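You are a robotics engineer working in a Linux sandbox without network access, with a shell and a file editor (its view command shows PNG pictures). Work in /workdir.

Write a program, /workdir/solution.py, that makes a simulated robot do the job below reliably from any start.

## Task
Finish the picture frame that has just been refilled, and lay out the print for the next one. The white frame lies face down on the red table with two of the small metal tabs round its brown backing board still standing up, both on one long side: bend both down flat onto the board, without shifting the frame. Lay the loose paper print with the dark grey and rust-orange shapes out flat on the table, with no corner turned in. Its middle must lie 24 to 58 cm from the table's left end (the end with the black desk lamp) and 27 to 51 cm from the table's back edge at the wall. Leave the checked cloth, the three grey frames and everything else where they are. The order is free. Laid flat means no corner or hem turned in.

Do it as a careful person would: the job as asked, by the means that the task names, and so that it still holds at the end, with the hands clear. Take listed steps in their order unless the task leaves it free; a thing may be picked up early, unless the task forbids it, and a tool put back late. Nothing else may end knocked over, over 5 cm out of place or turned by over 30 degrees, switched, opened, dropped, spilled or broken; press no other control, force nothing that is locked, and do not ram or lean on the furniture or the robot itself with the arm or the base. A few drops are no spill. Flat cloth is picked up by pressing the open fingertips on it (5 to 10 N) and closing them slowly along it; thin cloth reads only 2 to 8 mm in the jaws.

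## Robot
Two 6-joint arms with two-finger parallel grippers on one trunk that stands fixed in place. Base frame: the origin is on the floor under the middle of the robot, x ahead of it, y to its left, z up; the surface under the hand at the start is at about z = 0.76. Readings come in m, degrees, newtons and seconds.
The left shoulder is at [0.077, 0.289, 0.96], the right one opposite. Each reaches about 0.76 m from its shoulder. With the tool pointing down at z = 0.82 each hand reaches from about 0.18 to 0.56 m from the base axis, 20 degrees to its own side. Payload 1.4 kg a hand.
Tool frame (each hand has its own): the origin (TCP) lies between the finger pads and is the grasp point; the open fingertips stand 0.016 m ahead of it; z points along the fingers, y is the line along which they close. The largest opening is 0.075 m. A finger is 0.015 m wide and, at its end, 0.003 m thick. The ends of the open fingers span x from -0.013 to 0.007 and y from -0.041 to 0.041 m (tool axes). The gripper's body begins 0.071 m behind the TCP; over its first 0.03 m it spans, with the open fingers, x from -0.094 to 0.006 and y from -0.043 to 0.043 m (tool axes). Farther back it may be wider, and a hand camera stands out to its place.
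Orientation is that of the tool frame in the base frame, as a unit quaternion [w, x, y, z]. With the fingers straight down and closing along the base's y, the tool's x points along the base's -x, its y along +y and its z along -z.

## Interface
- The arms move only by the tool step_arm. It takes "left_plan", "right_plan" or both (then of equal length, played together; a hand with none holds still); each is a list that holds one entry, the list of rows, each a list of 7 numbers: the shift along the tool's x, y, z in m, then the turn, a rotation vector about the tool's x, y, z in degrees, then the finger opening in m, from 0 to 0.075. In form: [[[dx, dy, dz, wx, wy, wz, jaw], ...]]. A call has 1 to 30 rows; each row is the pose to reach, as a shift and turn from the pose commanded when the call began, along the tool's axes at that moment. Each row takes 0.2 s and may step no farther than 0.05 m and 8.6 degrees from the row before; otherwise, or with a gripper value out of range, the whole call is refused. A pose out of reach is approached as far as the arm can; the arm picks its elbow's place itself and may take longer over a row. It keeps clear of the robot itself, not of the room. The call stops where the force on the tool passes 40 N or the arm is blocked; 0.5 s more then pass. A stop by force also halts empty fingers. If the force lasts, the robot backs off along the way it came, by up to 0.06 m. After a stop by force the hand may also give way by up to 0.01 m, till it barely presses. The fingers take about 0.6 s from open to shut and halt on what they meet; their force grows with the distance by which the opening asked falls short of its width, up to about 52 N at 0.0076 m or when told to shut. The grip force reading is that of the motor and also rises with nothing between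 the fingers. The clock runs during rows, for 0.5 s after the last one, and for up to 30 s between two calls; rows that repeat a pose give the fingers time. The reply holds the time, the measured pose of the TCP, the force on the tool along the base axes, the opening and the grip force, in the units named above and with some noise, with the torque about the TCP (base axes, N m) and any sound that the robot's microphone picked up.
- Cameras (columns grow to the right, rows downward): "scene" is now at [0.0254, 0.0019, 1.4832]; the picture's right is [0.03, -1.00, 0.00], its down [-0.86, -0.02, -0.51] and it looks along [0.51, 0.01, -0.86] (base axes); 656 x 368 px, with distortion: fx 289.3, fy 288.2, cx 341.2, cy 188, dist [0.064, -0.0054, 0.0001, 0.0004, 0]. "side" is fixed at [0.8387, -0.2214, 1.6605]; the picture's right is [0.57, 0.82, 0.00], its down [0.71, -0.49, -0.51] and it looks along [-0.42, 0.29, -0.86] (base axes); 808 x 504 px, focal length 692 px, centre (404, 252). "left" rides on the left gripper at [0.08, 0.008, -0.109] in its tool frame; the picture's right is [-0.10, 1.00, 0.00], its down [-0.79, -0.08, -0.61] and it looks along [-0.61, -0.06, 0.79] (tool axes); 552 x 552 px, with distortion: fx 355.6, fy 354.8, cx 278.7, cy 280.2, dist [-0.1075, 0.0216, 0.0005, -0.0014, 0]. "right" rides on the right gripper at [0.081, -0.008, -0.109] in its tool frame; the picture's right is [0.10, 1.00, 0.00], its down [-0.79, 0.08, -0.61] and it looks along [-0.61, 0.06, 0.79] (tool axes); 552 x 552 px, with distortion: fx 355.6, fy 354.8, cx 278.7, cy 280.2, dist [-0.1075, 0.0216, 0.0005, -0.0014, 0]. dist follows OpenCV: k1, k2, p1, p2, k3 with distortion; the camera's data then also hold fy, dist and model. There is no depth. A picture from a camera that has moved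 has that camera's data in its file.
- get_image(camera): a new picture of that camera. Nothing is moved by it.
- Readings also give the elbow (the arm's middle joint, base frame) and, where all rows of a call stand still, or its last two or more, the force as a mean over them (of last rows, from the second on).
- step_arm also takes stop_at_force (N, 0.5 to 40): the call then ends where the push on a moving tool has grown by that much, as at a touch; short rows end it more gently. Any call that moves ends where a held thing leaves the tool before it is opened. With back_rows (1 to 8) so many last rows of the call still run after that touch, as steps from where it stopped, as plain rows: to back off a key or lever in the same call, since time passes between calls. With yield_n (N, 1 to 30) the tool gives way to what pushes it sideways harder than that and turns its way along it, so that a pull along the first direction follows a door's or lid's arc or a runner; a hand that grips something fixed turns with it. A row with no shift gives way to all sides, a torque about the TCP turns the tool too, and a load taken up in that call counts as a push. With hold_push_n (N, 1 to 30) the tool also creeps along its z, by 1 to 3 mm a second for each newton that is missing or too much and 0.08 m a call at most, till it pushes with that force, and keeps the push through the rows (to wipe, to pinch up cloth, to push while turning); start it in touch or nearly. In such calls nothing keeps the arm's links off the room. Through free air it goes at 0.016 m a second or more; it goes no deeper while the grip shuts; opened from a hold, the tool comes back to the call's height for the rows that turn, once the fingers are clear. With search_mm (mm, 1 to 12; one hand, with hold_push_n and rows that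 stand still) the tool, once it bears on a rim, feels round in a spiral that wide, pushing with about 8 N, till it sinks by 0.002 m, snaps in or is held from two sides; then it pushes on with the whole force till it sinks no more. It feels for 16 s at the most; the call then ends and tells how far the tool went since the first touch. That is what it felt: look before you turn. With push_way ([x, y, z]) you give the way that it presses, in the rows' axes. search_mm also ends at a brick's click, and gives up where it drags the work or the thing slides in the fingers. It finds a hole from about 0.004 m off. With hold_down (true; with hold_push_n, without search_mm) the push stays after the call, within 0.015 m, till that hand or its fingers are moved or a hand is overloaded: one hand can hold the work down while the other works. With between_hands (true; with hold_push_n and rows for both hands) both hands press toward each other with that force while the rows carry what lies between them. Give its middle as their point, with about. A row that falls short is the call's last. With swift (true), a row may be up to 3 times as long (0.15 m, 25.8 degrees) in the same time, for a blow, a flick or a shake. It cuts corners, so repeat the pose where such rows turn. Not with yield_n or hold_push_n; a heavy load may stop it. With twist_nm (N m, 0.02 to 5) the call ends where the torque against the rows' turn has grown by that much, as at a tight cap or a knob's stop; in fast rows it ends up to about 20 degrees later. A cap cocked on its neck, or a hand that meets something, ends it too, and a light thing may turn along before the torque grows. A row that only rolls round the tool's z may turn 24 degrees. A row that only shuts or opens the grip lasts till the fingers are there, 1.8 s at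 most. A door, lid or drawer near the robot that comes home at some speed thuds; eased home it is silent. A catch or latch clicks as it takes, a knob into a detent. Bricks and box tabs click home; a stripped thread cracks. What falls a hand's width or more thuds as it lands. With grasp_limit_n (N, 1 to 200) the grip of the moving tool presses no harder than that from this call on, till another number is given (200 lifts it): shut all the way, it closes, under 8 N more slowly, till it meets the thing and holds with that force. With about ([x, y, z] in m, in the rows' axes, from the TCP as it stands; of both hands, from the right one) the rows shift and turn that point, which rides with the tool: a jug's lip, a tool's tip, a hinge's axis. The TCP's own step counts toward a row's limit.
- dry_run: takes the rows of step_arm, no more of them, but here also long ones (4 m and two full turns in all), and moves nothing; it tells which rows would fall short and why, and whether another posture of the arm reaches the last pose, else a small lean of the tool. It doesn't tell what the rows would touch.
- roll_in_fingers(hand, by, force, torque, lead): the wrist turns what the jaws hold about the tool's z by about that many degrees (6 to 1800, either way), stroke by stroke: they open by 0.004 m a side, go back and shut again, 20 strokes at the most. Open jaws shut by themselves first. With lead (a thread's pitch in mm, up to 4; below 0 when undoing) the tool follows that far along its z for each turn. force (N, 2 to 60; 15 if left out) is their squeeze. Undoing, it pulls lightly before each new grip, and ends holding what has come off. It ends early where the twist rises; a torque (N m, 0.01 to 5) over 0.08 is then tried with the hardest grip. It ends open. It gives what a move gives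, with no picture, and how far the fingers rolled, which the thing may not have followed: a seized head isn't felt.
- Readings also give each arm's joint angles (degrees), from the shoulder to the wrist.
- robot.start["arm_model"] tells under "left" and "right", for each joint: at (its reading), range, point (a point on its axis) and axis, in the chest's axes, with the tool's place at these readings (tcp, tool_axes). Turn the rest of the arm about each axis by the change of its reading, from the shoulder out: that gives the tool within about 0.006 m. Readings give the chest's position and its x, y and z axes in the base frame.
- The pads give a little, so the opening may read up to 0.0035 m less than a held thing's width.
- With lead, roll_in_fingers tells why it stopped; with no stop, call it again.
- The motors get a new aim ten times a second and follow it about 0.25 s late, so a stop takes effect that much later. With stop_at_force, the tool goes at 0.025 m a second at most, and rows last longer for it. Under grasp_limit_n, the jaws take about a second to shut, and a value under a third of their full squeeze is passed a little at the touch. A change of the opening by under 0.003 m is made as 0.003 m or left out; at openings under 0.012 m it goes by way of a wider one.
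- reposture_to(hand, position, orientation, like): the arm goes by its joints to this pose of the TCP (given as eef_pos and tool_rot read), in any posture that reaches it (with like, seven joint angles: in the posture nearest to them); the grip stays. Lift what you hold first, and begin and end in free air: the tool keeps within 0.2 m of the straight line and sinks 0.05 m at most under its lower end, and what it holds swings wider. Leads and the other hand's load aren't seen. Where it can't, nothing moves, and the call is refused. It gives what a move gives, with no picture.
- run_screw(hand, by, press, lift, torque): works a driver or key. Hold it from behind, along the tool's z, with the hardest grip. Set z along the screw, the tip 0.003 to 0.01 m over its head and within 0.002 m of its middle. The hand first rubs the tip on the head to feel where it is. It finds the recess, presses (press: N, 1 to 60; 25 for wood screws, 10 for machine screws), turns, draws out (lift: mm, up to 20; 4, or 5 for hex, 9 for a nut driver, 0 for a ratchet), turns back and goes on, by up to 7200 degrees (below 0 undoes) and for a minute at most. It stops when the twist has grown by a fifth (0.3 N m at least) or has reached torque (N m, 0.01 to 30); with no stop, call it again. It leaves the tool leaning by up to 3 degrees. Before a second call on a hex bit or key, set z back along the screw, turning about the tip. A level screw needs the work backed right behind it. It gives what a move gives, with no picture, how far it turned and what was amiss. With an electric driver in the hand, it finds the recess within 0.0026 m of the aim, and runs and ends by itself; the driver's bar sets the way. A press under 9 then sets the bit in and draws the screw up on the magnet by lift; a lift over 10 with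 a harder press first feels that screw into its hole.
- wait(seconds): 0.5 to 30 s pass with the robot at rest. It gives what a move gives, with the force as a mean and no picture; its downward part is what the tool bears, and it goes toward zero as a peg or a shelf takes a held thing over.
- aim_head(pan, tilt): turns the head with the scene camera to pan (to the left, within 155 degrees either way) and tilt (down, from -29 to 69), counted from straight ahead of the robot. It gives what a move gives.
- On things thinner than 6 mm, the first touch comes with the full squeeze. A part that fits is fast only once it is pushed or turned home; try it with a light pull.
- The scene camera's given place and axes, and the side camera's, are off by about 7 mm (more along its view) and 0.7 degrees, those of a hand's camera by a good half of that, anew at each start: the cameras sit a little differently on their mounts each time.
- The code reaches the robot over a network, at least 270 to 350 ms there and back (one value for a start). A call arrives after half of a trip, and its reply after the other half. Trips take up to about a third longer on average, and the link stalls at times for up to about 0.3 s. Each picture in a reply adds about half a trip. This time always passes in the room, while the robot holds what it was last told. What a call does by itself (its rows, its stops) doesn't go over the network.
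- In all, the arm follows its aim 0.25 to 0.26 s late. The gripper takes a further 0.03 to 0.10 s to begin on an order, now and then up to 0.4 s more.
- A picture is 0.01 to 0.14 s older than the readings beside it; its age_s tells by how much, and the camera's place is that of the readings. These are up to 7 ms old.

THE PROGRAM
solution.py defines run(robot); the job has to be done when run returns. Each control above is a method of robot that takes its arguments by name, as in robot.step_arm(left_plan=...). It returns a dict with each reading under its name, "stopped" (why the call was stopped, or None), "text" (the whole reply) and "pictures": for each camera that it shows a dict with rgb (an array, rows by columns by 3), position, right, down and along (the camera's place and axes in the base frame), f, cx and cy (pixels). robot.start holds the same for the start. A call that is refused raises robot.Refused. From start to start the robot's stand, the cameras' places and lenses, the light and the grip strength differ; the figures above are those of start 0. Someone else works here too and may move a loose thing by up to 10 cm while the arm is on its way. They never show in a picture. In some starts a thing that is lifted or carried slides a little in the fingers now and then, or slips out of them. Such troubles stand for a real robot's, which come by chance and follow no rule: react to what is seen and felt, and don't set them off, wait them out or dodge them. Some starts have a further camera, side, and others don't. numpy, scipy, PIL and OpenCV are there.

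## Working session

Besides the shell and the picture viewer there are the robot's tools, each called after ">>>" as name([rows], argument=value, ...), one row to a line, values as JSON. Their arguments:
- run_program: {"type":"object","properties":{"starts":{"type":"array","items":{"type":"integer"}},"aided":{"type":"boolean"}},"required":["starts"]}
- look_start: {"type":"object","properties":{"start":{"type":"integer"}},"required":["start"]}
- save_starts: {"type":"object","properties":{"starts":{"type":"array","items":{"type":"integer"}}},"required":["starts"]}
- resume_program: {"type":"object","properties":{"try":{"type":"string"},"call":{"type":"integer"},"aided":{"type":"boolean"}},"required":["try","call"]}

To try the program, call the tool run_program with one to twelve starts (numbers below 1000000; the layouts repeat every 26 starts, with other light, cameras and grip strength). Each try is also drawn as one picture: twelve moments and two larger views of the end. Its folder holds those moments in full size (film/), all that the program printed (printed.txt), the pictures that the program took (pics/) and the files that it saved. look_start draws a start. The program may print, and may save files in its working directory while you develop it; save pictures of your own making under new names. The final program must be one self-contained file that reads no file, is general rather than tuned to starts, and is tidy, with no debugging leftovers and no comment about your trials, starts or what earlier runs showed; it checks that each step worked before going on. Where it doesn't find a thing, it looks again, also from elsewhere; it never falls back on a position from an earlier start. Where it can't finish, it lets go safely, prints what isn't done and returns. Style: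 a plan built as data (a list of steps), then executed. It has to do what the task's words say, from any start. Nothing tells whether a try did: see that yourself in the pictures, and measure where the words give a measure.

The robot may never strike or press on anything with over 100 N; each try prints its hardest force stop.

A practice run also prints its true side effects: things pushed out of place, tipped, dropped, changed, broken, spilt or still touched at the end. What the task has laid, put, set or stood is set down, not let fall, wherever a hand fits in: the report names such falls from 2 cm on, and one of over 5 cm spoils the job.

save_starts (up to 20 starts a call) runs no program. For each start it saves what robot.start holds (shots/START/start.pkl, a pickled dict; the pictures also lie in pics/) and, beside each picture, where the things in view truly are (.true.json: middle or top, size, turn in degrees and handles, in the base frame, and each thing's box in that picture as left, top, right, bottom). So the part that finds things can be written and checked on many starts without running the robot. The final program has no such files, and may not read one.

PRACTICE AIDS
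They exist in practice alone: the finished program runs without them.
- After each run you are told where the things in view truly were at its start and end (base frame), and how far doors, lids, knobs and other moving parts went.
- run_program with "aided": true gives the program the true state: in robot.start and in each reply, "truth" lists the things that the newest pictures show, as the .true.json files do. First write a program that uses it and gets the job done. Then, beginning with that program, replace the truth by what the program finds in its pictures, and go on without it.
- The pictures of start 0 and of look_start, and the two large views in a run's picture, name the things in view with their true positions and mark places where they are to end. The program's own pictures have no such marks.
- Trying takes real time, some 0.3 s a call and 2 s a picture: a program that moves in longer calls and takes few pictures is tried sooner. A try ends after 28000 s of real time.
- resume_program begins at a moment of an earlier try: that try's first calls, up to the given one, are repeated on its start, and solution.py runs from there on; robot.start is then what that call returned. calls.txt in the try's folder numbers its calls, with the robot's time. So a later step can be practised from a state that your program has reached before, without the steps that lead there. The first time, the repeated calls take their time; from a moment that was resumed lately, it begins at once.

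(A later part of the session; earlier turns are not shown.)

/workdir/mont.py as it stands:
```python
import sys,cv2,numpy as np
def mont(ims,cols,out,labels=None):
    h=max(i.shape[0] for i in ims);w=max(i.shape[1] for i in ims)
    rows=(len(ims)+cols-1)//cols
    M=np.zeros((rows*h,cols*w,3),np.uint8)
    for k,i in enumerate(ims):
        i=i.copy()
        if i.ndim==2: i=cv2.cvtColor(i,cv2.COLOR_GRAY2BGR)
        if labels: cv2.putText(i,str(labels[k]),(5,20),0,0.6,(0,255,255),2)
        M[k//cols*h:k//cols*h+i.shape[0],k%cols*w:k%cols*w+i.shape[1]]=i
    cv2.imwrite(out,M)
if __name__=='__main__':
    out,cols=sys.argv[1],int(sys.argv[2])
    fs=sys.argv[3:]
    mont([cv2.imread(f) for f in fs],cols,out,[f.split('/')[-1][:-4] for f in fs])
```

```bash
cd /workdir; cp prog.py prog_v2.py; f(){ sed -e 's/cl=\[[^]]*\]//; s/pr=\[[^]]*\],1.0//' $1 | grep -v 'standing\|DRIFT' | cut -c1-${2:-150}; }; f runs/022_start9/log.txt | sed -n '/^press_tab (0, 0)/,/^tip_tab/p' | grep -v pkl; echo; f runs/022_start14/log.txt 260 | grep -B4 -A2 '!!' | grep -v pkl;  f runs/022_start9/log.txt | sed -n '/^press_tab (0, 0)/,/^tip_tab/p' | grep -o 'p[0-9]*_right' | tr '\n' ' '
```

```text
press_tab (0, 0)
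  [43] r t=53.0 n=5 p=(508.8 -236.6 858.9) F=[-6.5, -1.0, 0.7] gap=0.0 G=38.4     fr=[0.45, -0.338],-90.0 l=90.0  u=40.4
       tip=(56.0 98.9 59.7) shift=(11.4 -16.0 -1.4) turn=[-1.7  4.9  2. ] te=(-4.7 -1.2 6.2)
  [45] r t=55.8 n=7 p=(526.0 -237.7 809.8) F=[-5.8, -0.7, -0.7] gap=0.0 G=39.4     fr=[0.45, -0.338],-90.0 l=90.0  u=40.4
       tip=(71.5 99.0 10.9) shift=(9.8 -14.7 -1.0) turn=[-1.6  5.1  2.2] te=(-4.7 -1.2 6.2)
  [47] r t=59.0 n=8 p=(529.4 -240.4 809.7) F=[-6.9, 0.4, -0.3] gap=0.0 G=38.3     fr=[0.45, -0.338],-90.0 l=90.0  u=40.4
       tip=(74.3 96.7 10.3) shift=(9.2 -14.4 -1.5) turn=[-1.5  5.1  2.2] te=(-4.7 -1.2 6.2)
  [49] r t=63.4 n=15 p=(526.0 -244.6 786.9) F=[4.0, 1.8, 16.3] gap=0.0 G=38.3 {'hold_push_n': 18}    fr=[0.45, -0.338],-90.0 l=90.0  u=40.4
  [50] r t=64.8 n=3 p=(513.7 -248.3 804.2) F=[-4.0, 0.4, -1.7] gap=0.0 G=38.4     fr=[0.45, -0.338],-90.0 l=90.0  u=40.4
  [51] r t=66.3 n=3 p=(471.7 -253.2 856.9) F=[5.7, 1.1, 0.3] gap=0.0 G=38.6     fr=[0.45, -0.338],-90.0 l=90.0  u=40.4
view_frame (np.float64(0.07475000000000008),)
  [52] r t=68.1 n=5 p=(524.1 -332.1 882.7) F=[-4.4, 1.2, -0.2] gap=0.0 G=38.3     fr=[0.45, -0.338],-90.0 l=90.0  u=40.4
       tip=(74.8 8.1 85.0) shift=(11.2 -11.1 -1.4) turn=[-1.   5.2  1.7] te=(-4.7 -1.2 6.2)
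       tab_angle -> 40.27312570561976
press_tab (0, 1)
  [54] r t=70.6 n=5 p=(508.6 -239.4 855.4) F=[-6.5, 0.2, -0.5] gap=0.0 G=38.6     fr=[0.45, -0.338],-90.0 l=90.0  u=40.4
       tip=(55.6 96.4 56.7) shift=(11.3 -16.0 -0.8) turn=[-1.7  4.9  2. ] te=(-4.7 -1.2 6.2)
  [56] r t=73.4 n=7 p=(527.7 -238.3 809.0) F=[-7.2, 0.0, 0.0] gap=0.0 G=38.2     fr=[0.45, -0.338],-90.0 l=90.0  u=40.4
       tip=(72.4 98.4 10.1) shift=(9.1 -15.1 -1.0) turn=[-1.6  5.2  2.2] te=(-4.7 -1.2 6.2)
  [58] r t=76.4 n=8 p=(530.3 -239.1 809.8) F=[-5.2, -1.1, 0.3] gap=0.0 G=38.4     fr=[0.45, -0.338],-90.0 l=90.0  u=40.4
       tip=(74.6 98.0 10.7) shift=(8.7 -14.7 -1.2) turn=[-1.6  5.2  2.2] te=(-4.7 -1.2 6.2)
  [60] r t=79.4 n=8 p=(530.6 -239.3 809.2) F=[-5.9, -0.8, 0.3] gap=0.0 G=39.0     fr=[0.45, -0.338],-90.0 l=90.0  u=40.4
       tip=(74.9 97.8 10.0) shift=(8.7 -14.6 -1.3) turn=[-1.6  5.2  2.2] te=(-4.7 -1.2 6.2)
  [62] r t=83.8 n=15 p=(527.7 -245.4 786.5) F=[-2.4, 0.2, 19.0] gap=0.0 G=38.8 {'hold_push_n': 23}    fr=[0.45, -0.338],-90.0 l=90.0  u=-0.0
  [63] r t=85.2 n=3 p=(513.6 -248.1 800.7) F=[-6.3, 0.1, 0.3] gap=0.0 G=38.3     fr=[0.45, -0.338],-90.0 l=90.0  u=-0.0
  [64] r t=86.7 n=3 p=(473.6 -252.7 853.3) F=[4.5, 1.1, 0.1] gap=0.0 G=38.5     fr=[0.45, -0.338],-90.0 l=90.0  u=-0.0
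view_frame (np.float64(0.07475000000000008),)
  [65] r t=88.5 n=5 p=(524.5 -332.1 879.5) F=[-2.9, 0.9, -1.0] gap=0.0 G=38.8     fr=[0.45, -0.338],-90.0 l=90.0  u=-0.0
       tip=(75.1 7.9 81.9) shift=(11.2 -11.2 -1.3) turn=[-1.   5.2  1.7] te=(-4.7 -1.2 6.2)
       tab_angle -> 2.8933535207880894
view_frame (np.float64(-0.07524999999999996),)
  [67] r t=91.2 n=6 p=(378.8 -332.4 877.4) F=[4.4, -0.2, 0.2] gap=0.0 G=38.7     fr=[0.45, -0.338],-90.0 l=90.0  u=-0.0
       tip=(-72.6 9.7 84.0) shift=(13.8 -9.6 4.7) turn=[-0.4  4.9  2. ] te=(-4.7 -1.2 6.2)
       tab_angle -> 90
tip_tab (1, 0)

  [36] r t=42.6 n=2 p=(475.8 -305.4 782.6) F=[-0.1, -0.1, 2.1] gap=0.0 G=49.7     fr=[0.401, -0.39],-90.0  u=40.5
  [38] r t=44.4 n=2 p=(473.1 -303.4 782.1) F=[3.7, -1.2, 0.0] gap=0.0 G=49.0     fr=[0.4, -0.389],-90.0  u=39.6
  [39] r t=45.9 n=3 p=(470.1 -302.0 781.6) F=[2.3, -0.1, 0.2] gap=0.0059 G=0.0     fr=[0.4, -0.388],-90.0  u=39.6
  [40] r t=47.3 n=4 p=(467.7 -329.2 808.5) F=[-1.2, 1.7, -2.9] gap=0.0059 G=0.1   !!right hand out of reach, approached as far as the arm can: row 3 (row 3: joint 4 at its end (1 is at the shoulder); short by 0.028 m and 0.0 degrees)  fr=[0.4, -0.388],-90.0  u
  [41] r t=48.6 n=3 p=(439.7 -348.1 833.9) F=[9.0, -3.5, -2.9] gap=0.0059 G=0.1   !!right hand out of reach, approached as far as the arm can: row 2 (row 2: joint 4 at its end (1 is at the shoulder); short by 0.041 m and 0.0 degrees)  fr=[0.4, -0.388],-90.0  u
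view_frame (np.float64(0.07475000000000008),)
  [42] r t=51.5 n=10 p=(464.3 -381.6 876.3) F=[1.7, -0.9, -1.1] gap=0.0 G=40.6     fr=[0.4, -0.388],-90.0  u=39.6
p19_right p20_right p21_right p22_right p23_right p24_right p25_right p26_right p27_right p28_right 
```

```bash
cd /workdir && cat solution.py && cat prog.py
```

```text
import sys
sys.path.insert(0,'/workdir')
import devwrap
def patch(prog,px): del prog.PLAN[6:8]
def run(robot): devwrap.run(robot,patch)
"""Bend the white frame's two standing tabs flat, and slide the print to its place.

The right hand does the tabs.  The frame is too light to push against, so each
tab is pinched and tipped over about its root, then pressed down; the hand
camera steers by the frame's rim, and the head camera sees that the frame stays
put.  The left hand draws the print across the table under a fingertip.
"""
from collections import Counter, namedtuple
from functools import partial

import cv2
import numpy as np
from scipy.ndimage import gaussian_filter1d, label, median_filter
from scipy.optimize import least_squares
from scipy.spatial.transform import Rotation

# Lengths are in metres, angles in degrees and forces in newtons.
TABLE_Z = 0.76
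SHEET = np.array([0.297, 0.210])        # the print and the backing board are A4
FROM_LEFT_END = (0.24, 0.58)            # where the print's middle has to lie
FROM_BACK_EDGE = (0.27, 0.51)

# Frame axes: u along the long sides, v across, z up from the top of the rim.
RIM_HEIGHT = 0.016
RIM_OUTER = np.array([0.160, 0.116])
RIM_INNER = np.array([0.1505, 0.1065])
BOARD_Z = -0.004
TAB_ROOT = 0.1065
TAB_LENGTH = 0.012
LEANING = 55                            # a tab bent this far can be pressed down
FLAT = 10
ROLLS = (14, 11, 10, 9, 9, 0, 0, 0)     # stages in which the wrist rolls with a pinched tab
SINK_PER_DEGREE = 0.00007               # keeps the rolling hand from lifting the frame

FINGERTIP = np.array([0.0, 0.0, 0.016])  # middle of the fingers' ends, tool axes
TIP_HALF_WIDTH = 0.0055
TIP_THICKNESS = 0.003
HAND_OUTLINE = np.array([[0.006, 0.005, 0.020], [0.006, 0.009, -0.012], [0.006, 0.027, -0.054],
                         [0.006, 0.027, -0.064], [0.006, 0.041, -0.066], [0.006, 0.036, -0.103]])
WIDE_OPEN = 0.075
SHOULDER = {"left": np.array([0.06, 0.30]), "right": np.array([0.06, -0.30])}
PARK = {"left": np.array([0.25, 0.38, 0.98]), "right": np.array([0.25, -0.45, 0.98])}
HEAD_AIMS = [(5, 52), (-8, 56), (18, 50), (5, 44), (5, 62)]
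UP = np.array([0.0, 0.0, 1.0])

Rect = namedtuple("Rect", "centre size yaw")
Sheet = namedtuple("Sheet", "rect top mask")
Tab = namedtuple("Tab", "u side")
Step = namedtuple("Step", "name is_done action arguments attempts")


class Setback(Exception):
    """Something is not as the step needs it; the step may be tried anew."""


# ---------------------------------------------------------------- geometry

def unit(vector):
    return vector / np.linalg.norm(vector)


def turn(axis, degrees):
    return Rotation.from_euler(axis, degrees, degrees=True).as_matrix()


def plane_axes(yaw):
    return turn("z", yaw)[:2, :2]


def pointing_down(yaw=0.0, lean=0.0):
    """Tool axes with the fingers down, leaning forward by `lean` along `yaw`."""
    return turn("z", yaw) @ turn("y", -lean) @ np.diag([-1.0, 1.0, -1.0])


def lean_to_reach(hand, point, less=0.0):
    """How far the fingers lean forward to work at `point` with the joints off their ends."""
    return float(np.clip(160 * (np.linalg.norm(point[:2] - SHOULDER[hand]) - 0.38) - less, 0, 38))


def grid(first, second, z):
    a, b = np.meshgrid(first, second, indexing="ij")
    return np.stack([a, b, np.full_like(a, z)], -1)


# ---------------------------------------------------------------- pictures

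class View:
    """A picture together with its camera's pose and lens."""

    def __init__(self, picture):
        self.rgb = np.array(picture["rgb"], np.float32)
        self.position = np.array(picture["position"], float)
        axes = np.array([picture[name] for name in ("right", "down", "along")], float)
        self.axes = Rotation.from_matrix(axes.T).as_matrix()
        self.lens = np.array([[picture["f"], 0, picture["cx"]],
                              [0, picture.get("fy", picture["f"]), picture["cy"]],
                              [0, 0, 1]], float)
        self.dist = np.array(picture.get("dist", np.zeros(5)), float)

    def project(self, points):
        local = (np.asarray(points, float) - self.position) @ self.axes
        x, y = np.moveaxis(local[..., :2] / np.maximum(local[..., 2:], 1e-6), -1, 0)
        k1, k2, p1, p2, k3 = self.dist
        r2 = x * x + y * y
        gain = 1 + r2 * (k1 + r2 * (k2 + r2 * k3))
        bent = np.stack([x * gain + 2 * p1 * x * y + p2 * (r2 + 2 * x * x),
                         y * gain + 2 * p2 * x * y + p1 * (r2 + 2 * y * y)], -1)
        pixels = bent * np.diag(self.lens)[:2] + self.lens[:2, 2]
        return np.where((r2 < 3)[..., None], pixels, -1e4)

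    def rays(self, pixels):
        """Lines of sight through the pixels, in the camera's axes."""
        flat = cv2.undistortPointsIter(np.asarray(pixels, float).reshape(-1, 1, 2), self.lens,
                                       self.dist, None, None, (3, 20, 1e-7))[:, 0]
        return np.c_[flat, np.ones(len(flat))]

    def refer_to(self, origin, axes):
        """Count the camera's pose from another origin, along other axes."""
        self.position, self.axes = (self.position - origin) @ axes, axes.T @ self.axes

    def blank(self, outline):
        """Leave out what lies within an outline of points in space."""
        corners = np.round(self.project(outline)).astype(np.int32)
        self.rgb[cv2.fillPoly(np.zeros(self.rgb.shape[:2], np.uint8), [corners], 1) > 0] = np.nan

    def colours(self, pixels):
        """Colours at an array of pixels; NaN outside the picture."""
        pixels = pixels.astype(np.float32)
        return cv2.remap(self.rgb, pixels[..., 0], pixels[..., 1], cv2.INTER_LINEAR,
                         borderMode=cv2.BORDER_CONSTANT, borderValue=(np.nan,) * 3)


class TopMap:
    """A picture redrawn from above on a level plane, with the colours sorted."""

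    STEP = 0.0025

    def __init__(self, view, z, low=(0.08, -0.85), high=(1.25, 1.0)):
        self.low = np.array(low)
        points = grid(np.arange(low[0], high[0], self.STEP), np.arange(low[1], high[1], self.STEP), z)
        rgb = cv2.GaussianBlur(np.nan_to_num(view.colours(view.project(points))), (0, 0), 1.0)
        self.level = rgb[..., 1]
        red, blue = (np.log((rgb[..., k] + 4) / (self.level + 4)) for k in (0, 2))
        self.red = (red > 0.2) & (blue > -0.3) & (self.level > 25)
        self.brown = (red > -0.02) & (red < 0.3) & (blue < -0.28)
        self.orange = (red > 0.28) & (blue < -0.36)
        self.neutral = (red < 0.1) & (blue > -0.25) & (blue < 0.04)

    def blobs(self, mask, least_width):
        """The mask's largest connected parts, without anything narrower."""
        size = int(least_width / self.STEP) | 1
        disc = cv2.getStructuringElement(cv2.MORPH_ELLIPSE, (size, size))
        solid = cv2.morphologyEx(mask.astype(np.uint8), cv2.MORPH_OPEN, disc)
        _, labels, stats, _ = cv2.connectedComponentsWithStats(solid)
        return [labels == 1 + k for k in np.argsort(-stats[1:, cv2.CC_STAT_AREA])[:8]]

    def area(self, mask):
        return mask.sum() * self.STEP ** 2

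    def rect(self, blob):
        """The smallest rectangle round a blob; its yaw is that of the long sides."""
        centre, size, yaw = cv2.minAreaRect(np.argwhere(blob).astype(np.float32))
        if size[0] < size[1]:
            size, yaw = size[::-1], yaw + 90
        return Rect(self.low + np.array(centre) * self.STEP,
                    (np.array(size) + 1) * self.STEP, (yaw + 90) % 180 - 90)

    def holds(self, mask, points):
        cells = np.round((points - self.low) / self.STEP).astype(int)
        cells = np.clip(cells, 0, np.array(mask.shape) - 1)
        return mask[cells[..., 0], cells[..., 1]]


def hull(blob):
    filled = np.zeros(blob.shape, np.uint8)
    cv2.fillConvexPoly(filled, cv2.convexHull(cv2.findNonZero(blob.astype(np.uint8))), 1)
    return filled > 0


def find_zone(view):
    """The part of the table where the print's middle has to end."""
    top = TopMap(view, TABLE_Z)
    for blob in top.blobs(top.red, 0.02)[:1]:
        table = top.rect(blob)
        if table.size[0] > 1.0 and table.size[1] > 0.6:
            yaw = table.yaw % 180 - 90
            corner = table.size[::-1] / 2
            spans = np.array([FROM_BACK_EDGE, FROM_LEFT_END])
            centre = table.centre + plane_axes(yaw) @ (corner - spans.mean(1))
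            return Rect(centre, spans[:, 1] - spans[:, 0], yaw)
    return None


def find_board(view):
    """The frame's brown backing board."""
    top = TopMap(view, TABLE_Z + RIM_HEIGHT + BOARD_Z)
    for blob in top.blobs(top.brown, 0.02):
        board = top.rect(blob)
        if np.all(abs(board.size - SHEET) < 0.03) and top.area(blob) > 0.8 * board.size.prod():
            return board
    return None


def find_print(view):
    """The pale sheet that has an orange shape on it."""
    top = TopMap(view, TABLE_Z)
    if not top.red.any():
        return None
    pale = top.neutral & (top.level > 1.3 * np.median(top.level[top.red]))
    shapes = top.blobs(top.orange, 0.03)
    for blob in top.blobs(pale, 0.012):
        mask, rect = hull(blob), top.rect(blob)
        if (np.all(abs(rect.size - SHEET) < 0.04)
                and any((shape & mask).sum() > 0.8 * shape.sum() for shape in shapes)):
            return Sheet(rect, top, mask)
    return None


def has_left_its_place(sheet, view):
    """Whether bare table now shows where the sheet lay, from the same head position."""
    top = TopMap(view, TABLE_Z)
    bare = top.red & (top.level > 0.6 * np.median(top.level[top.red]))
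    return any(top.area(blob) > 0.001 for blob in top.blobs(bare & sheet.mask, 0.012))


def touch_point(sheet, travel):
    """A point well inside the sheet, within reach and toward the side that will lead."""
    half = SHEET / 2 - 0.015
    local = grid(np.linspace(-half[0], half[0], 55), np.linspace(-half[1], half[1], 37), 0)
    local = local[..., :2].reshape(-1, 2)
    levers = local @ plane_axes(sheet.rect.yaw).T
    way = travel / np.linalg.norm(travel)
    inset = (SHEET / 2 - abs(local)).min(1)
    reach = np.linalg.norm(sheet.rect.centre + levers - SHOULDER["left"], axis=1)
    cost = (abs(levers @ [-way[1], way[0]]) + np.maximum(0, 0.05 - levers @ way)
            + 6 * np.maximum(0, 0.04 - inset) + 3 * np.maximum(0, reach - 0.56)
            + 20 * np.maximum(0, reach - 0.62))
    return sheet.rect.centre + levers[cost.argmin()]


def rim_edges(view, reach):
    """Points on the rim's edges within `reach` pixels of where the view expects them.

    Gives the pixels, and for each a point on its edge and the edge's direction.
    """
    pixels, anchors, directions = [], [], []
    steps = np.arange(-reach - 4, reach + 4.1, 0.5)
    for axis, sign in ((0, -1), (0, 1), (1, -1), (1, 1)):
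        outward, along = sign * np.eye(3)[axis], np.eye(3)[1 - axis]
        run = np.arange(0.006 - RIM_INNER[1 - axis], RIM_INNER[1 - axis] - 0.005, 0.003)
        edges = [(RIM_INNER[axis], 1)]
        if view.position @ outward < RIM_OUTER[axis] - 0.003:    # the outer wall is hidden
            edges.append((RIM_OUTER[axis], -1))
        for distance, white_way in edges:
            points = outward * distance + run[:, None] * along
            expected = view.project(points)
            inside = ((expected > 3) & (expected < np.array(view.rgb.shape[1::-1]) - 4)).all(1)
            if inside.sum() < 3:
                continue
            points, expected = points[inside], expected[inside]
            tangent = view.project(points + 0.001 * along) - expected
            normal = tangent[:, ::-1] * [1, -1] / np.linalg.norm(tangent, axis=1)[:, None]
            to_white = view.project(points + 0.001 * white_way * outward) - expected
            normal *= np.sign((normal * to_white).sum(1))[:, None]
            profiles = view.colours(expected[:, None] + steps[:, None] * normal[:, None])
            slopes = np.nan_to_num(gaussian_filter1d(profiles.min(-1), 1.5, axis=1, order=1))
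            for start, way, profile, slope in zip(expected, normal, profiles, slopes):
                j = 8 + slope[8:-8].argmax()
                before, peak, after = slope[j - 1:j + 2]
                (red, green, blue), dark = profile[j + 4], profile[j - 4].min()
                if (peak > max(before, after) and red < 1.12 * green and blue > 0.78 * green
                        and min(red, green, blue) > max(1.45 * dark, 45)):
                    offset = steps[j] + 0.25 * (before - after) / (before - 2 * peak + after)
                    pixels.append(start + offset * way)
                    anchors.append(outward * distance)
                    directions.append(along)
    return np.array(pixels), np.array(anchors), np.array(directions)


def fit_to_rim(view, pivot, shift_spread, turn_spread, reaches=(34, 14, 5, 3)):
    """Shift the view and turn it about `pivot` until the rim lies where it is seen.

    Gives the shift, the turn and the sides of the frame that then agree, as (u, v) signs.
    """
    offset, axes = view.position - pivot, view.axes
    spreads = np.r_[np.ones(3) * shift_spread, np.ones(3) * np.radians(turn_spread)]

    def posed(change):
        rotation = Rotation.from_rotvec(change[3:]).as_matrix()
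        return pivot + change[:3] + rotation @ offset, rotation @ axes

    def misses(change):
        position, camera = posed(change)
        normals = np.cross(anchors - position, directions) @ camera
        return view.lens[0, 0] * (normals * rays).sum(1) / np.hypot(*normals.T[:2])

    change = np.zeros(6)
    for reach in reaches:
        pixels, anchors, directions = rim_edges(view, reach)
        if len(pixels) < 20:
            return change[:3], np.eye(3), set()
        rays = view.rays(pixels)
        _, edge, counts = np.unique(anchors, axis=0, return_inverse=True, return_counts=True)
        trust = 5 / np.sqrt(np.maximum(counts[edge.ravel()], 20))
        for k in range(1, 5):
            weights = trust / np.hypot(1, misses(change) / max(0.5, reach / 2 / k))
            change = least_squares(lambda c: np.r_[weights * misses(c), c / spreads], change,
                                   x_scale=[0.01] * 3 + [0.05] * 3, method="lm").x
        view.position, view.axes = posed(change)
    agreeing = Counter(tuple(np.sign(anchor[:2])) for anchor in anchors[abs(misses(change)) < 1.2])
    sides = {side for side, count in agreeing.items() if count >= 10}
    return change[:3], Rotation.from_rotvec(change[3:]).as_matrix(), sides


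def board_offset(view):
    """How far from its expected place the board lies in a view in frame axes."""
    top = TopMap(view, BOARD_Z, (-0.32, -0.28), (0.32, 0.28))
    window = tuple(int(n) | 1 for n in SHEET[::-1] / top.STEP)
    score = top.brown.astype(np.float32) - top.red
    cover = cv2.blur(score, window, borderType=cv2.BORDER_CONSTANT)
    if cover.max() < 0.4:
        raise Setback("the hand camera does not show the backing board")
    best = np.argwhere(cover > cover.max() - 0.005).mean(0)
< truncated lines 330-472 >
... {np.round(tip, 2)}")

    def shift(self, by, **options):
        self.follow([(self.tip + by, self.axes)], **options)

    def grip(self, jaw):
        self.shift(np.zeros(3), jaw=jaw, rest=2)

    def press(self, force, rest, way=-UP, along=(0, 0, 0)):
        """Bear down with `force`, standing still or sliding along."""
        self.follow([(self.tip + along, self.axes)], stride=0.015, rest=rest,
                    hold_push_n=force, push_way=(unit(way) @ self.axes).tolist())

    @property
    def is_up(self):
        return self.tip[2] > TABLE_Z + 0.05

    def rise(self, aside=(0, 0)):
        """Get clear of all that lies on the table, drawing the arm in where it falls short."""
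        for drawn_in in (0.0, 0.1, 0.2):
            if not self.is_up:
                inward = drawn_in * (SHOULDER[self.hand] - self.tip[:2])
                self.shift(np.r_[inward + aside, TABLE_Z + 0.08 - self.tip[2]])
        if not self.is_up:
            raise Setback(f"the {self.hand} hand does not come off the table")

    @property
    def is_parked(self):
        return np.linalg.norm(self.tip - PARK[self.hand]) < 0.04

    def park(self):
        if not self.is_parked:
            self.rise()
            self.follow([(PARK[self.hand], pointing_down())])


class FrameGuide:
    """Steers a hand in the frame's axes, by what its camera sees of the rim.

    The arm's readings are put right by a shift and a turn.  Those from a wide
    view are kept as the anchor, from which close views may differ but little.
    """

    def __init__(self, arm, board):
        self.arm = arm
        self.origin = np.r_[board.centre, TABLE_Z + RIM_HEIGHT]
        self.frame_axes = turn("z", board.yaw)
        self.anchor = self.fix = (np.zeros(3), np.eye(3))
        self.tip_error = np.zeros(3)

    def to_frame(self, point):
        return (point - self.origin) @ self.frame_axes

    @property
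    def tip(self):
        shift, rotation = self.fix
        axes = rotation @ self.frame_axes.T @ self.arm.axes
        return self.to_frame(self.arm.tip) + shift + axes @ self.tip_error

    def arm_pose(self, tip, axes):
        """The readings at which the fingertips have this pose in the frame's axes."""
        shift, rotation = self.fix
        return (self.origin + self.frame_axes @ (tip - shift - axes @ self.tip_error),
                self.frame_axes @ rotation.T @ axes)

    def lean_at(self, point, less=0.0):
        misread = Rotation.from_matrix(self.anchor[1]).as_rotvec(degrees=True)[1]
        return lean_to_reach(self.arm.hand, self.origin + self.frame_axes @ point, less + misread)

    def go(self, tip, **options):
        self.arm.rise()
        self.arm.go(*self.arm_pose(np.array(tip), pointing_down(lean=self.lean_at(tip))), **options)

    def look(self, long_sides, spreads=(0.002, 0.5), search=False):
        """Take a picture, correct the readings by it, and give it in frame axes."""
        view = self.arm.view()
        view.blank(self.arm.outline(self.tip_error))
        shift, rotation = self.anchor
        read_tip = self.to_frame(self.arm.tip)
        view.position = read_tip + shift + rotation @ (self.to_frame(view.position) - read_tip)
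        view.axes = rotation @ self.frame_axes.T @ view.axes
        if search:
            offset = board_offset(view)
            shift, view.position = shift - offset, view.position - offset
        more_shift, more_turn, seen = fit_to_rim(view, read_tip + shift, *spreads)
        if not (seen >= {(0, side) for side in long_sides} and seen & {(-1, 0), (1, 0)}):
            raise Setback("the frame is not where it was")
        self.fix = (shift + more_shift, more_turn @ rotation)
        return view

    def lock_on(self):
        """Find the rim from high above, then the hand's own fingertips over the board."""
        self.go((-0.065, 0.008, 0.18), jaw=0.0)
        self.look((-1, 1), (0.04, 6), search=True)
        self.anchor = self.fix
        self.go((-0.06, 0.008, 0.08), jaw=WIDE_OPEN, rest=3)
        self.tip_error = fingertip_error(self.arm.view(), self.arm.tcp, self.arm.axes,
                                         self.arm.read("finger_gap"))

    def glide_to(self, spot, lean, jaw, stages):
        """Come down a slope to `spot`, checking the aim at each (height, tolerance) stage.

        The joints have play, so they are kept turning one way: a miss is put right
        by backing up the slope and coming down it again.
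        """
        arm, side, axes = self.arm, np.sign(spot[1]), pointing_down(lean=lean)
        slope = np.array([-0.5, 0.1 * side, 1.0])
        arm.follow([self.arm_pose(spot + height * slope, axes) for height in (0.065, 0.04)], jaw)
        self.look((side,))
        for height, tolerance in stages:
            for backing in (0.0, 0.025, 0.025, 0.025):
                by = spot + height * slope - self.tip
                way = [by + backing * slope, by] if backing else [by]
                arm.follow([(arm.tip + self.frame_axes @ leg, arm.axes) for leg in way],
                           stride=0.012, rest=2)
                self.look((side,))
                miss = abs(spot + height * slope - self.tip)
                if np.all(miss < tolerance):
                    break
            if np.any(miss > 2 * np.array(tolerance)):
                raise Setback("the fingertips cannot be brought to the tab")

    def roll(self, side, watch):
        """Roll a pinched tab inward about its root, undoing any drift of the frame on the way."""
        arm, to_read = self.arm, self.frame_axes @ self.fix[1].T
        root = np.r_[self.tip[:2], BOARD_Z]
        lever = self.tip - root
        for angle in ROLLS:
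            drift, twist = watch.drift(root)
            if not angle and np.linalg.norm(drift) < 0.0015:
                break
            roll = turn("x", side * angle)
            by = roll @ lever - lever - angle * SINK_PER_DEGREE * UP - np.clip(drift, -0.005, 0.005)
            lever, swing = roll @ lever, turn("z", -np.clip(twist, -1.5, 1.5)) @ roll
            arm.follow([(arm.tip + to_read @ by, to_read @ swing @ to_read.T @ arm.axes)])

    def overview(self, u):
        """Look from over the board at both long sides around `u`."""
        self.go((u, 0.008, 0.08), jaw=0.0, rest=2)
        view = self.look((-1, 1), (0.005, 1))
        self.anchor = self.fix
        return view


class FrameWatch:
    """Tells from the head camera how far the frame has come from where it was found."""

    REACHES = (7, 4, 2, 1.5)

    def __init__(self, head_view, board):
        self.head_view = head_view
        view = head_view()
        view.refer_to(np.r_[board.centre, TABLE_Z + RIM_HEIGHT], turn("z", board.yaw))
        fit_to_rim(view, np.zeros(3), 0.01, 1, self.REACHES)
        self.pose = view.position, view.axes

    def drift(self, point):
        """The shift of one point of the frame, in frame axes, and the frame's turn."""
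        view = self.head_view()
        view.position, view.axes = self.pose
        shift, rotation, seen = fit_to_rim(view, point, (0.02, 0.02, 1e-5), (1e-3, 1e-3, 5), self.REACHES)
        if len(seen) < 2:
            raise Setback("the head camera has lost the frame")
        return -shift, -Rotation.from_matrix(rotation).as_rotvec(degrees=True)[2]


# ---------------------------------------------------------------- the job

class Job:
    """What is known of the table, with the checks and actions of the steps."""

    def __init__(self, robot):
        self.robot = robot
        self.left, self.right = Arm(robot, "left"), Arm(robot, "right")
        self.head_aim = None
        self.guide = None
        self.watch = None
        self.tabs = []
        self.angles = {}
        self.zone = None
        self.sheet = None

    def forget_places(self):
        self.guide, self.angles, self.sheet = None, {}, None

    def head_view(self, aim):
        if aim != self.head_aim:
            self.robot.aim_head(pan=aim[0], tilt=aim[1])
            self.head_aim = aim
        return View(self.robot.get_image(camera="scene")["pictures"]["scene"])

    def search(self, finder, name):
        """Look for something with the head, the arms out of the way."""
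        self.clear_hands()
        for aim in HEAD_AIMS:
            found = finder(self.head_view(aim))
            if found is not None:
                return found
        raise Setback(f"{name} is not to be seen")

    def hands_are_clear(self):
        return self.left.is_parked and self.right.is_parked

    def clear_hands(self, attempt=0):
        self.left.park()
        self.right.park()

    # The tabs

    def view_frame(self, u):
        if self.guide is None:
            board = self.search(find_board, "the white frame")
            self.watch = FrameWatch(partial(self.head_view, self.head_aim), board)
            guide = FrameGuide(self.right, board)
            guide.lock_on()
            self.guide = guide
        return self.guide.overview(u)

    def tabs_are_found(self):
        return len(self.tabs) == 2

    def find_tabs(self, attempt):
        offset = (0.0, -0.02, 0.02)[attempt % 3]
        seen = []
        for u in (0.07 + offset, -0.07 + offset):
            for tab in standing_tabs(self.view_frame(u), u):
                if all(tab.side != other.side or abs(tab.u - other.u) > 0.015 for other in seen):
                    seen.append(tab)
        one_side = max(([tab for tab in seen if tab.side == side] for side in (1, -1)), key=len)
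        if len(self.tabs) <= len(one_side) <= 2:
            self.tabs = sorted(one_side, reverse=True)

    def tab_is_within(self, index, angle):
        if index >= len(self.tabs):
            raise Setback("that tab has not been found")
        if index not in self.angles:
            tab = self.tabs[index]
            self.angles[index] = tab_angle(self.view_frame(tab.u), tab)
        return self.angles[index] <= angle

    def tab_leans(self, index):
        return self.tab_is_within(index, LEANING)

    def tab_is_flat(self, index):
        return self.tab_is_within(index, FLAT)

    def tip_tab(self, index, attempt):
        """Pinch an upright tab and tip it over about its root."""
        arm, guide, tab = self.right, self.guide, self.tabs[index]
        del self.angles[index]
        root = np.array([tab.u, tab.side * TAB_ROOT, BOARD_Z])
        lean, empty_grip = guide.lean_at(root), arm.read("grasp_force")
        spot = root + (0.006 + TIP_HALF_WIDTH * np.sin(np.radians(lean))) * UP
        guide.glide_to(spot, lean, 0.02 if attempt else 0.014,
                       [(0.014, (0.004, 0.002, 0.004)), (0.0, (0.003, 0.0015, 0.002))])
        try:
            arm.grip(0.0)
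            if arm.read("grasp_force") > 1.1 * empty_grip:
                guide.roll(tab.side, self.watch)
        finally:
            arm.grip(0.005)
            arm.rise(aside=guide.frame_axes[:2, :2] @ [-0.015, -0.04 * tab.side])

    def press_tab(self, index, attempt):
        """Press a leaning tab down by its free end, harder at each attempt."""
        if not self.tab_leans(index) or (attempt % 2 and self.angles[index] == LEANING):
            return self.tip_tab(index, attempt)
        tab = self.tabs[index]
        v, z = tab_tip(self.angles.pop(index))
        over = np.array([tab.u, tab.side * (v - 0.0005), z + 0.007])
        self.guide.glide_to(over, self.guide.lean_at(over, less=11), 0.0, [(0.0, (0.003, 0.001, 0.004))])
        # The soft arm springs outward as it presses, which would drag the frame along.
        homeward = np.r_[unit(SHOULDER["right"] - self.right.tip[:2]), 0]
        way = 0.25 * homeward + self.guide.frame_axes @ [0, -0.12 * tab.side, -1]
        self.right.press(min(18 + 5 * attempt, 28), rest=14, way=way)
        self.right.rise()

    def frame_is_in_place(self):
        if self.watch is None:
            return False
        drift, twist = self.watch.drift(np.zeros(3))
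        return np.linalg.norm(drift) < 0.01 and abs(twist) < 3

    # The print

    def seen_print(self):
        self.sheet = self.sheet or self.search(find_print, "the print")
        return self.sheet

    def print_is_placed(self):
        self.zone = self.zone or self.search(find_zone, "the table's outline")
        off = (self.seen_print().rect.centre - self.zone.centre) @ plane_axes(self.zone.yaw)
        return np.all(abs(off) < self.zone.size / 2 - 0.045)

    def print_is_flat(self):
        rect, top, mask = self.seen_print()
        corners = np.array([[1, 1], [1, -1], [-1, 1], [-1, -1]]) * (SHEET / 2 - 0.015)
        return top.holds(mask, rect.centre + corners @ plane_axes(rect.yaw).T).all()

    def slide_print(self, attempt):
        """Put a fingertip on the print and draw it over the table."""
        arm, sheet, self.sheet = self.left, self.sheet, None
        travel = self.zone.centre - sheet.rect.centre
        travel -= travel * min(0.04 / np.linalg.norm(travel), 0.25)
        touch = touch_point(sheet, travel)
        outward = touch - SHOULDER["left"]
        axes = pointing_down(np.degrees(np.arctan2(outward[1], outward[0])),
                             max(lean_to_reach("left", end) for end in (touch, touch + travel)))
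        arm.follow([(np.r_[touch, TABLE_Z + 0.10], axes)], jaw=0.0)
        arm.go(np.r_[touch, TABLE_Z + 0.035], axes)
        if has_left_its_place(sheet, self.head_view(self.head_aim)):
            raise Setback("the print is not where it was")
        arm.press(4, rest=15)
        arm.press(4, rest=2, along=np.r_[travel, 0])
        arm.rise()


PLAN = [
    Step("find the two standing tabs", Job.tabs_are_found, Job.find_tabs, (), 4),
    Step("tip the far tab over", Job.tab_leans, Job.tip_tab, (0,), 4),
    Step("press the far tab flat", Job.tab_is_flat, Job.press_tab, (0,), 5),
    Step("tip the near tab over", Job.tab_leans, Job.tip_tab, (1,), 4),
    Step("press the near tab flat", Job.tab_is_flat, Job.press_tab, (1,), 5),
    Step("see that the frame has kept its place", Job.frame_is_in_place, None, (), 0),
    Step("slide the print to its place", Job.print_is_placed, Job.slide_print, (), 6),
    Step("see that the print lies flat", Job.print_is_flat, None, (), 0),
    Step("take the hands clear", Job.hands_are_clear, Job.clear_hands, (), 2),
]


def carry_out(job, step):
    """Act until the step's check holds or its attempts are used up."""
    attempts = setbacks = 0
    while setbacks < 4:
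        try:
            if step.is_done(job, *step.arguments):
                return True
            if attempts == step.attempts:
                return False
            step.action(job, *step.arguments, attempts)
            attempts += 1
        except (Setback, job.robot.Refused) as reason:
            print(f"{step.name}: {reason}")
            setbacks += 1
            job.forget_places()
    return False


def run(robot):
    job = Job(robot)
    undone = [step.name for step in PLAN if not carry_out(job, step)]
    print("Not done: " + "; ".join(undone) if undone else "Done.")
```

```bash
cd /workdir && cat devwrap.py fr.py pm.py; ls runs | tail -20
```

```text
import sys,pickle,numpy as np
sys.path.insert(0,'/workdir')
np.set_printoptions(precision=4,suppress=True,linewidth=200)
LOG=open('log.txt','w',buffering=1)
def log(*a): print(*a,file=LOG)
mm=lambda a:'('+' '.join(f'{1000*x:.1f}' for x in a)+')'
class Proxy:
    def __init__(s,r): s.r=r;s.start=r.start;s.Refused=r.Refused;s.n=0;s.k=0;s.last=r.start;s.truth=[]
    def __getattr__(s,name):
        f=getattr(s.r,name)
        def call(**kw):
            s.n+=1;r=f(**kw)
            if name=='step_arm':
                h='left' if 'left_plan' in kw else 'right';s.last=r
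                o={k:v for k,v in kw.items() if 'plan' not in k and k!='push_way'}
                log(f"  [{s.n}] {h[0]} t={r['time_s']} n={len(kw[h+'_plan'][0])} p={mm(r[h+'_eef_pos'])} F={r[h+'_contact_force']} gap={r[h+'_finger_gap']} G={r[h+'_grasp_force']} {o or ''} {r['stopped'] or ''} {' '.join('!!'+l for l in r['text'].splitlines() if 'reach' in l or 'sound' in l or 'left the' in l)} {s.told(r.get('truth',[]))}")
            if name=='get_image':
                d=dict(r);d['reading']={k:v for k,v in s.last.items() if k!='pictures'}
                s.file=f"p{s.k:02d}_{kw['camera']}.pkl";pickle.dump(d,open(s.file,'wb'));s.k+=1
                s.truth=r.get('truth',[]);log(f"  [{s.n}] {s.file} {s.told()}")
            return r
        return call
    def told(s,truth=None):
        o=[]
        for t in (s.truth if truth is None else truth):
            n=t['name']
            if n=='white picture frame': o.append(f"fr={t['centre'][:2]},{t['yaw']}")
            if 'left tab' in n and 'frame' in n: o.append(f"{n[12]}={t['now']}")
            if 'print' in n: o.append(f"pr={t['centre'][:2]},{t['lies_open']}")
            if 'cloth' in n: o.append(f"cl={t['centre'][:2]}")
        return ' '.join(sorted(o))
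def instrument(prog,px):
    look=prog.FrameGuide.look
    def l(s,*a,**k):
        v=look(s,*a,**k)
        log(f"       tip={mm(s.tip)} shift={mm(s.fix[0])} turn={prog.Rotation.from_matrix(s.fix[1]).as_rotvec(degrees=True).round(1)} te={mm(s.tip_error)}")
        pickle.dump((v.position,v.axes),open(px.file.replace('.pkl','.pose'),'wb'))
        return v
    prog.FrameGuide.look=l
    dr=prog.FrameWatch.drift
    def drf(s,p):
        r=dr(s,p);log(f"       DRIFT ({r[0][0]*1000:.1f},{r[0][1]*1000:.1f},{r[1]:.1f})");return r
    prog.FrameWatch.drift=drf
    def mk(f,name):
        def g(s,*a,**k): log(name,a);return f(s,*a,**k)
        return g
    prog.Job.view_frame=mk(prog.Job.view_frame,'view_frame')
    prog.PLAN[:]=[st._replace(action=mk(st.action,st.action.__name__)) if st.action else st for st in prog.PLAN]
    for name in('tab_angle','standing_tabs','touch_point','has_left_its_place','find_board','find_zone','find_print'):
        def mk2(f,name=name):
            def g(*a):
                r=f(*a);log('      ',name,'->',getattr(r,'rect',r));return r
            return g
        setattr(prog,name,mk2(getattr(prog,name)))
def run(robot,patch=None):
    import prog
    px=Proxy(robot);instrument(prog,px)
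    if patch: patch(prog,px)
    prog.run(px)
import sys,glob,re
for d in sorted(glob.glob(f'runs/{sys.argv[1]}*'),key=lambda s:int(s.split('start')[1])):
    out=[];last=None;sec='';tip='';looks=0;T=P='';G=0;te=False
    for l in open(d+'/log.txt'):
        if not l.startswith(' '):
            sec=l.split()[0]
            if sec in('tip_tab','press_tab','slide_print'): out.append('\n   '+sec[:5]);looks=0
        m=re.search(r'tip=\((.*?)\)',l)
        if m:
            tip=m[1];looks+=1
            if not te: out.append(re.search(r'turn=\[.*?\]',l)[0]);te=True
        if 'DRIFT' in l: out.append('d'+l.split()[1])
        if '!!' in l: out.append('!!'+l.split('!!')[1][:60])
        m=re.search(r' r t=.* n=(\d+) .*F=\[.*, (.*?)\] gap=(\S+) G=(\S+)',l)
        if m and sec=='tip_tab' and float(m[4])>5 and looks: out.append(f'{looks}x({tip}) G{m[4]}/{G}');looks=0
        if m and float(m[4])>5 and sec!='tip_tab': G=m[4]
        if m and sec=='press_tab' and 'hold' in l: out.append(f'{looks}x({tip}) F{m[2]}')
        m=re.search(r' l t=.*F=\[.*, (.*?)\] gap.*hold',l)
        if m: out.append('F'+m[1])
        m=re.search(r'fr=\[(.*?), (.*?)\],(\S+)',l)
        if m:
            f=(round(float(m[1])*1000),round(float(m[2])*1000),round(float(m[3])))
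            if last is None: f0=f
            last=f
        if 'right.pkl' in l: T=','.join(re.findall(r' ([lu]=\S+)',l))
        if 'scene.pkl' in l: P=' '.join(re.findall(r' ((?:pr|cl)=\[.*?\])',l))
        m=re.search(r'tab_angle -> (\S+)',l)
        if m and float(m[1])!=90: out.append(f'[{T} seen {float(m[1]):.0f}'+(' fr'+str(tuple(a-b for a,b in zip(last,f0))).replace(' ','') if last else '')+']')
        m=re.search(r'find_print -> Rect\(centre=array\((.*?)\)',l)
        if m and sec=='slide_print': out.append(P+' seen'+m[1])
    print(d[5:],' '.join(out),'\n  ',open(d+'/printed.txt').read().strip())
import sys,glob,pickle,cv2,numpy as np
from mont import mont
run=glob.glob(f'runs/{sys.argv[1]}*')[0];crop=None;ims=[];lab=[]
args=sys.argv[2:]
if args[0].startswith('c'): crop=[int(a) for a in args[0][1:].split(',')];args=args[1:]
for k in args:
    f=glob.glob(f'{run}/p{int(k):02d}_*.pkl')[0];d=pickle.load(open(f,'rb'))
    i=list(d['pictures'].values())[0]['rgb'][...,::-1]
    if crop: x,y,s,z=crop;i=cv2.resize(i[y-s:y+s,x-s:x+s],None,fx=z,fy=z,interpolation=cv2.INTER_CUBIC)
    ims.append(np.ascontiguousarray(i));lab.append(k)
mont(ims,min(len(ims),4 if crop else 3),'v/a.png',lab)
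018_start10
018_start11
018_start12
018_start3
018_start8
018_start9
019_start9
020_start10
020_start13
020_start14
020_start2
020_start8
020_start9
021_start10
021_start2
021_start9
022_start14
022_start2
022_start8
022_start9
```

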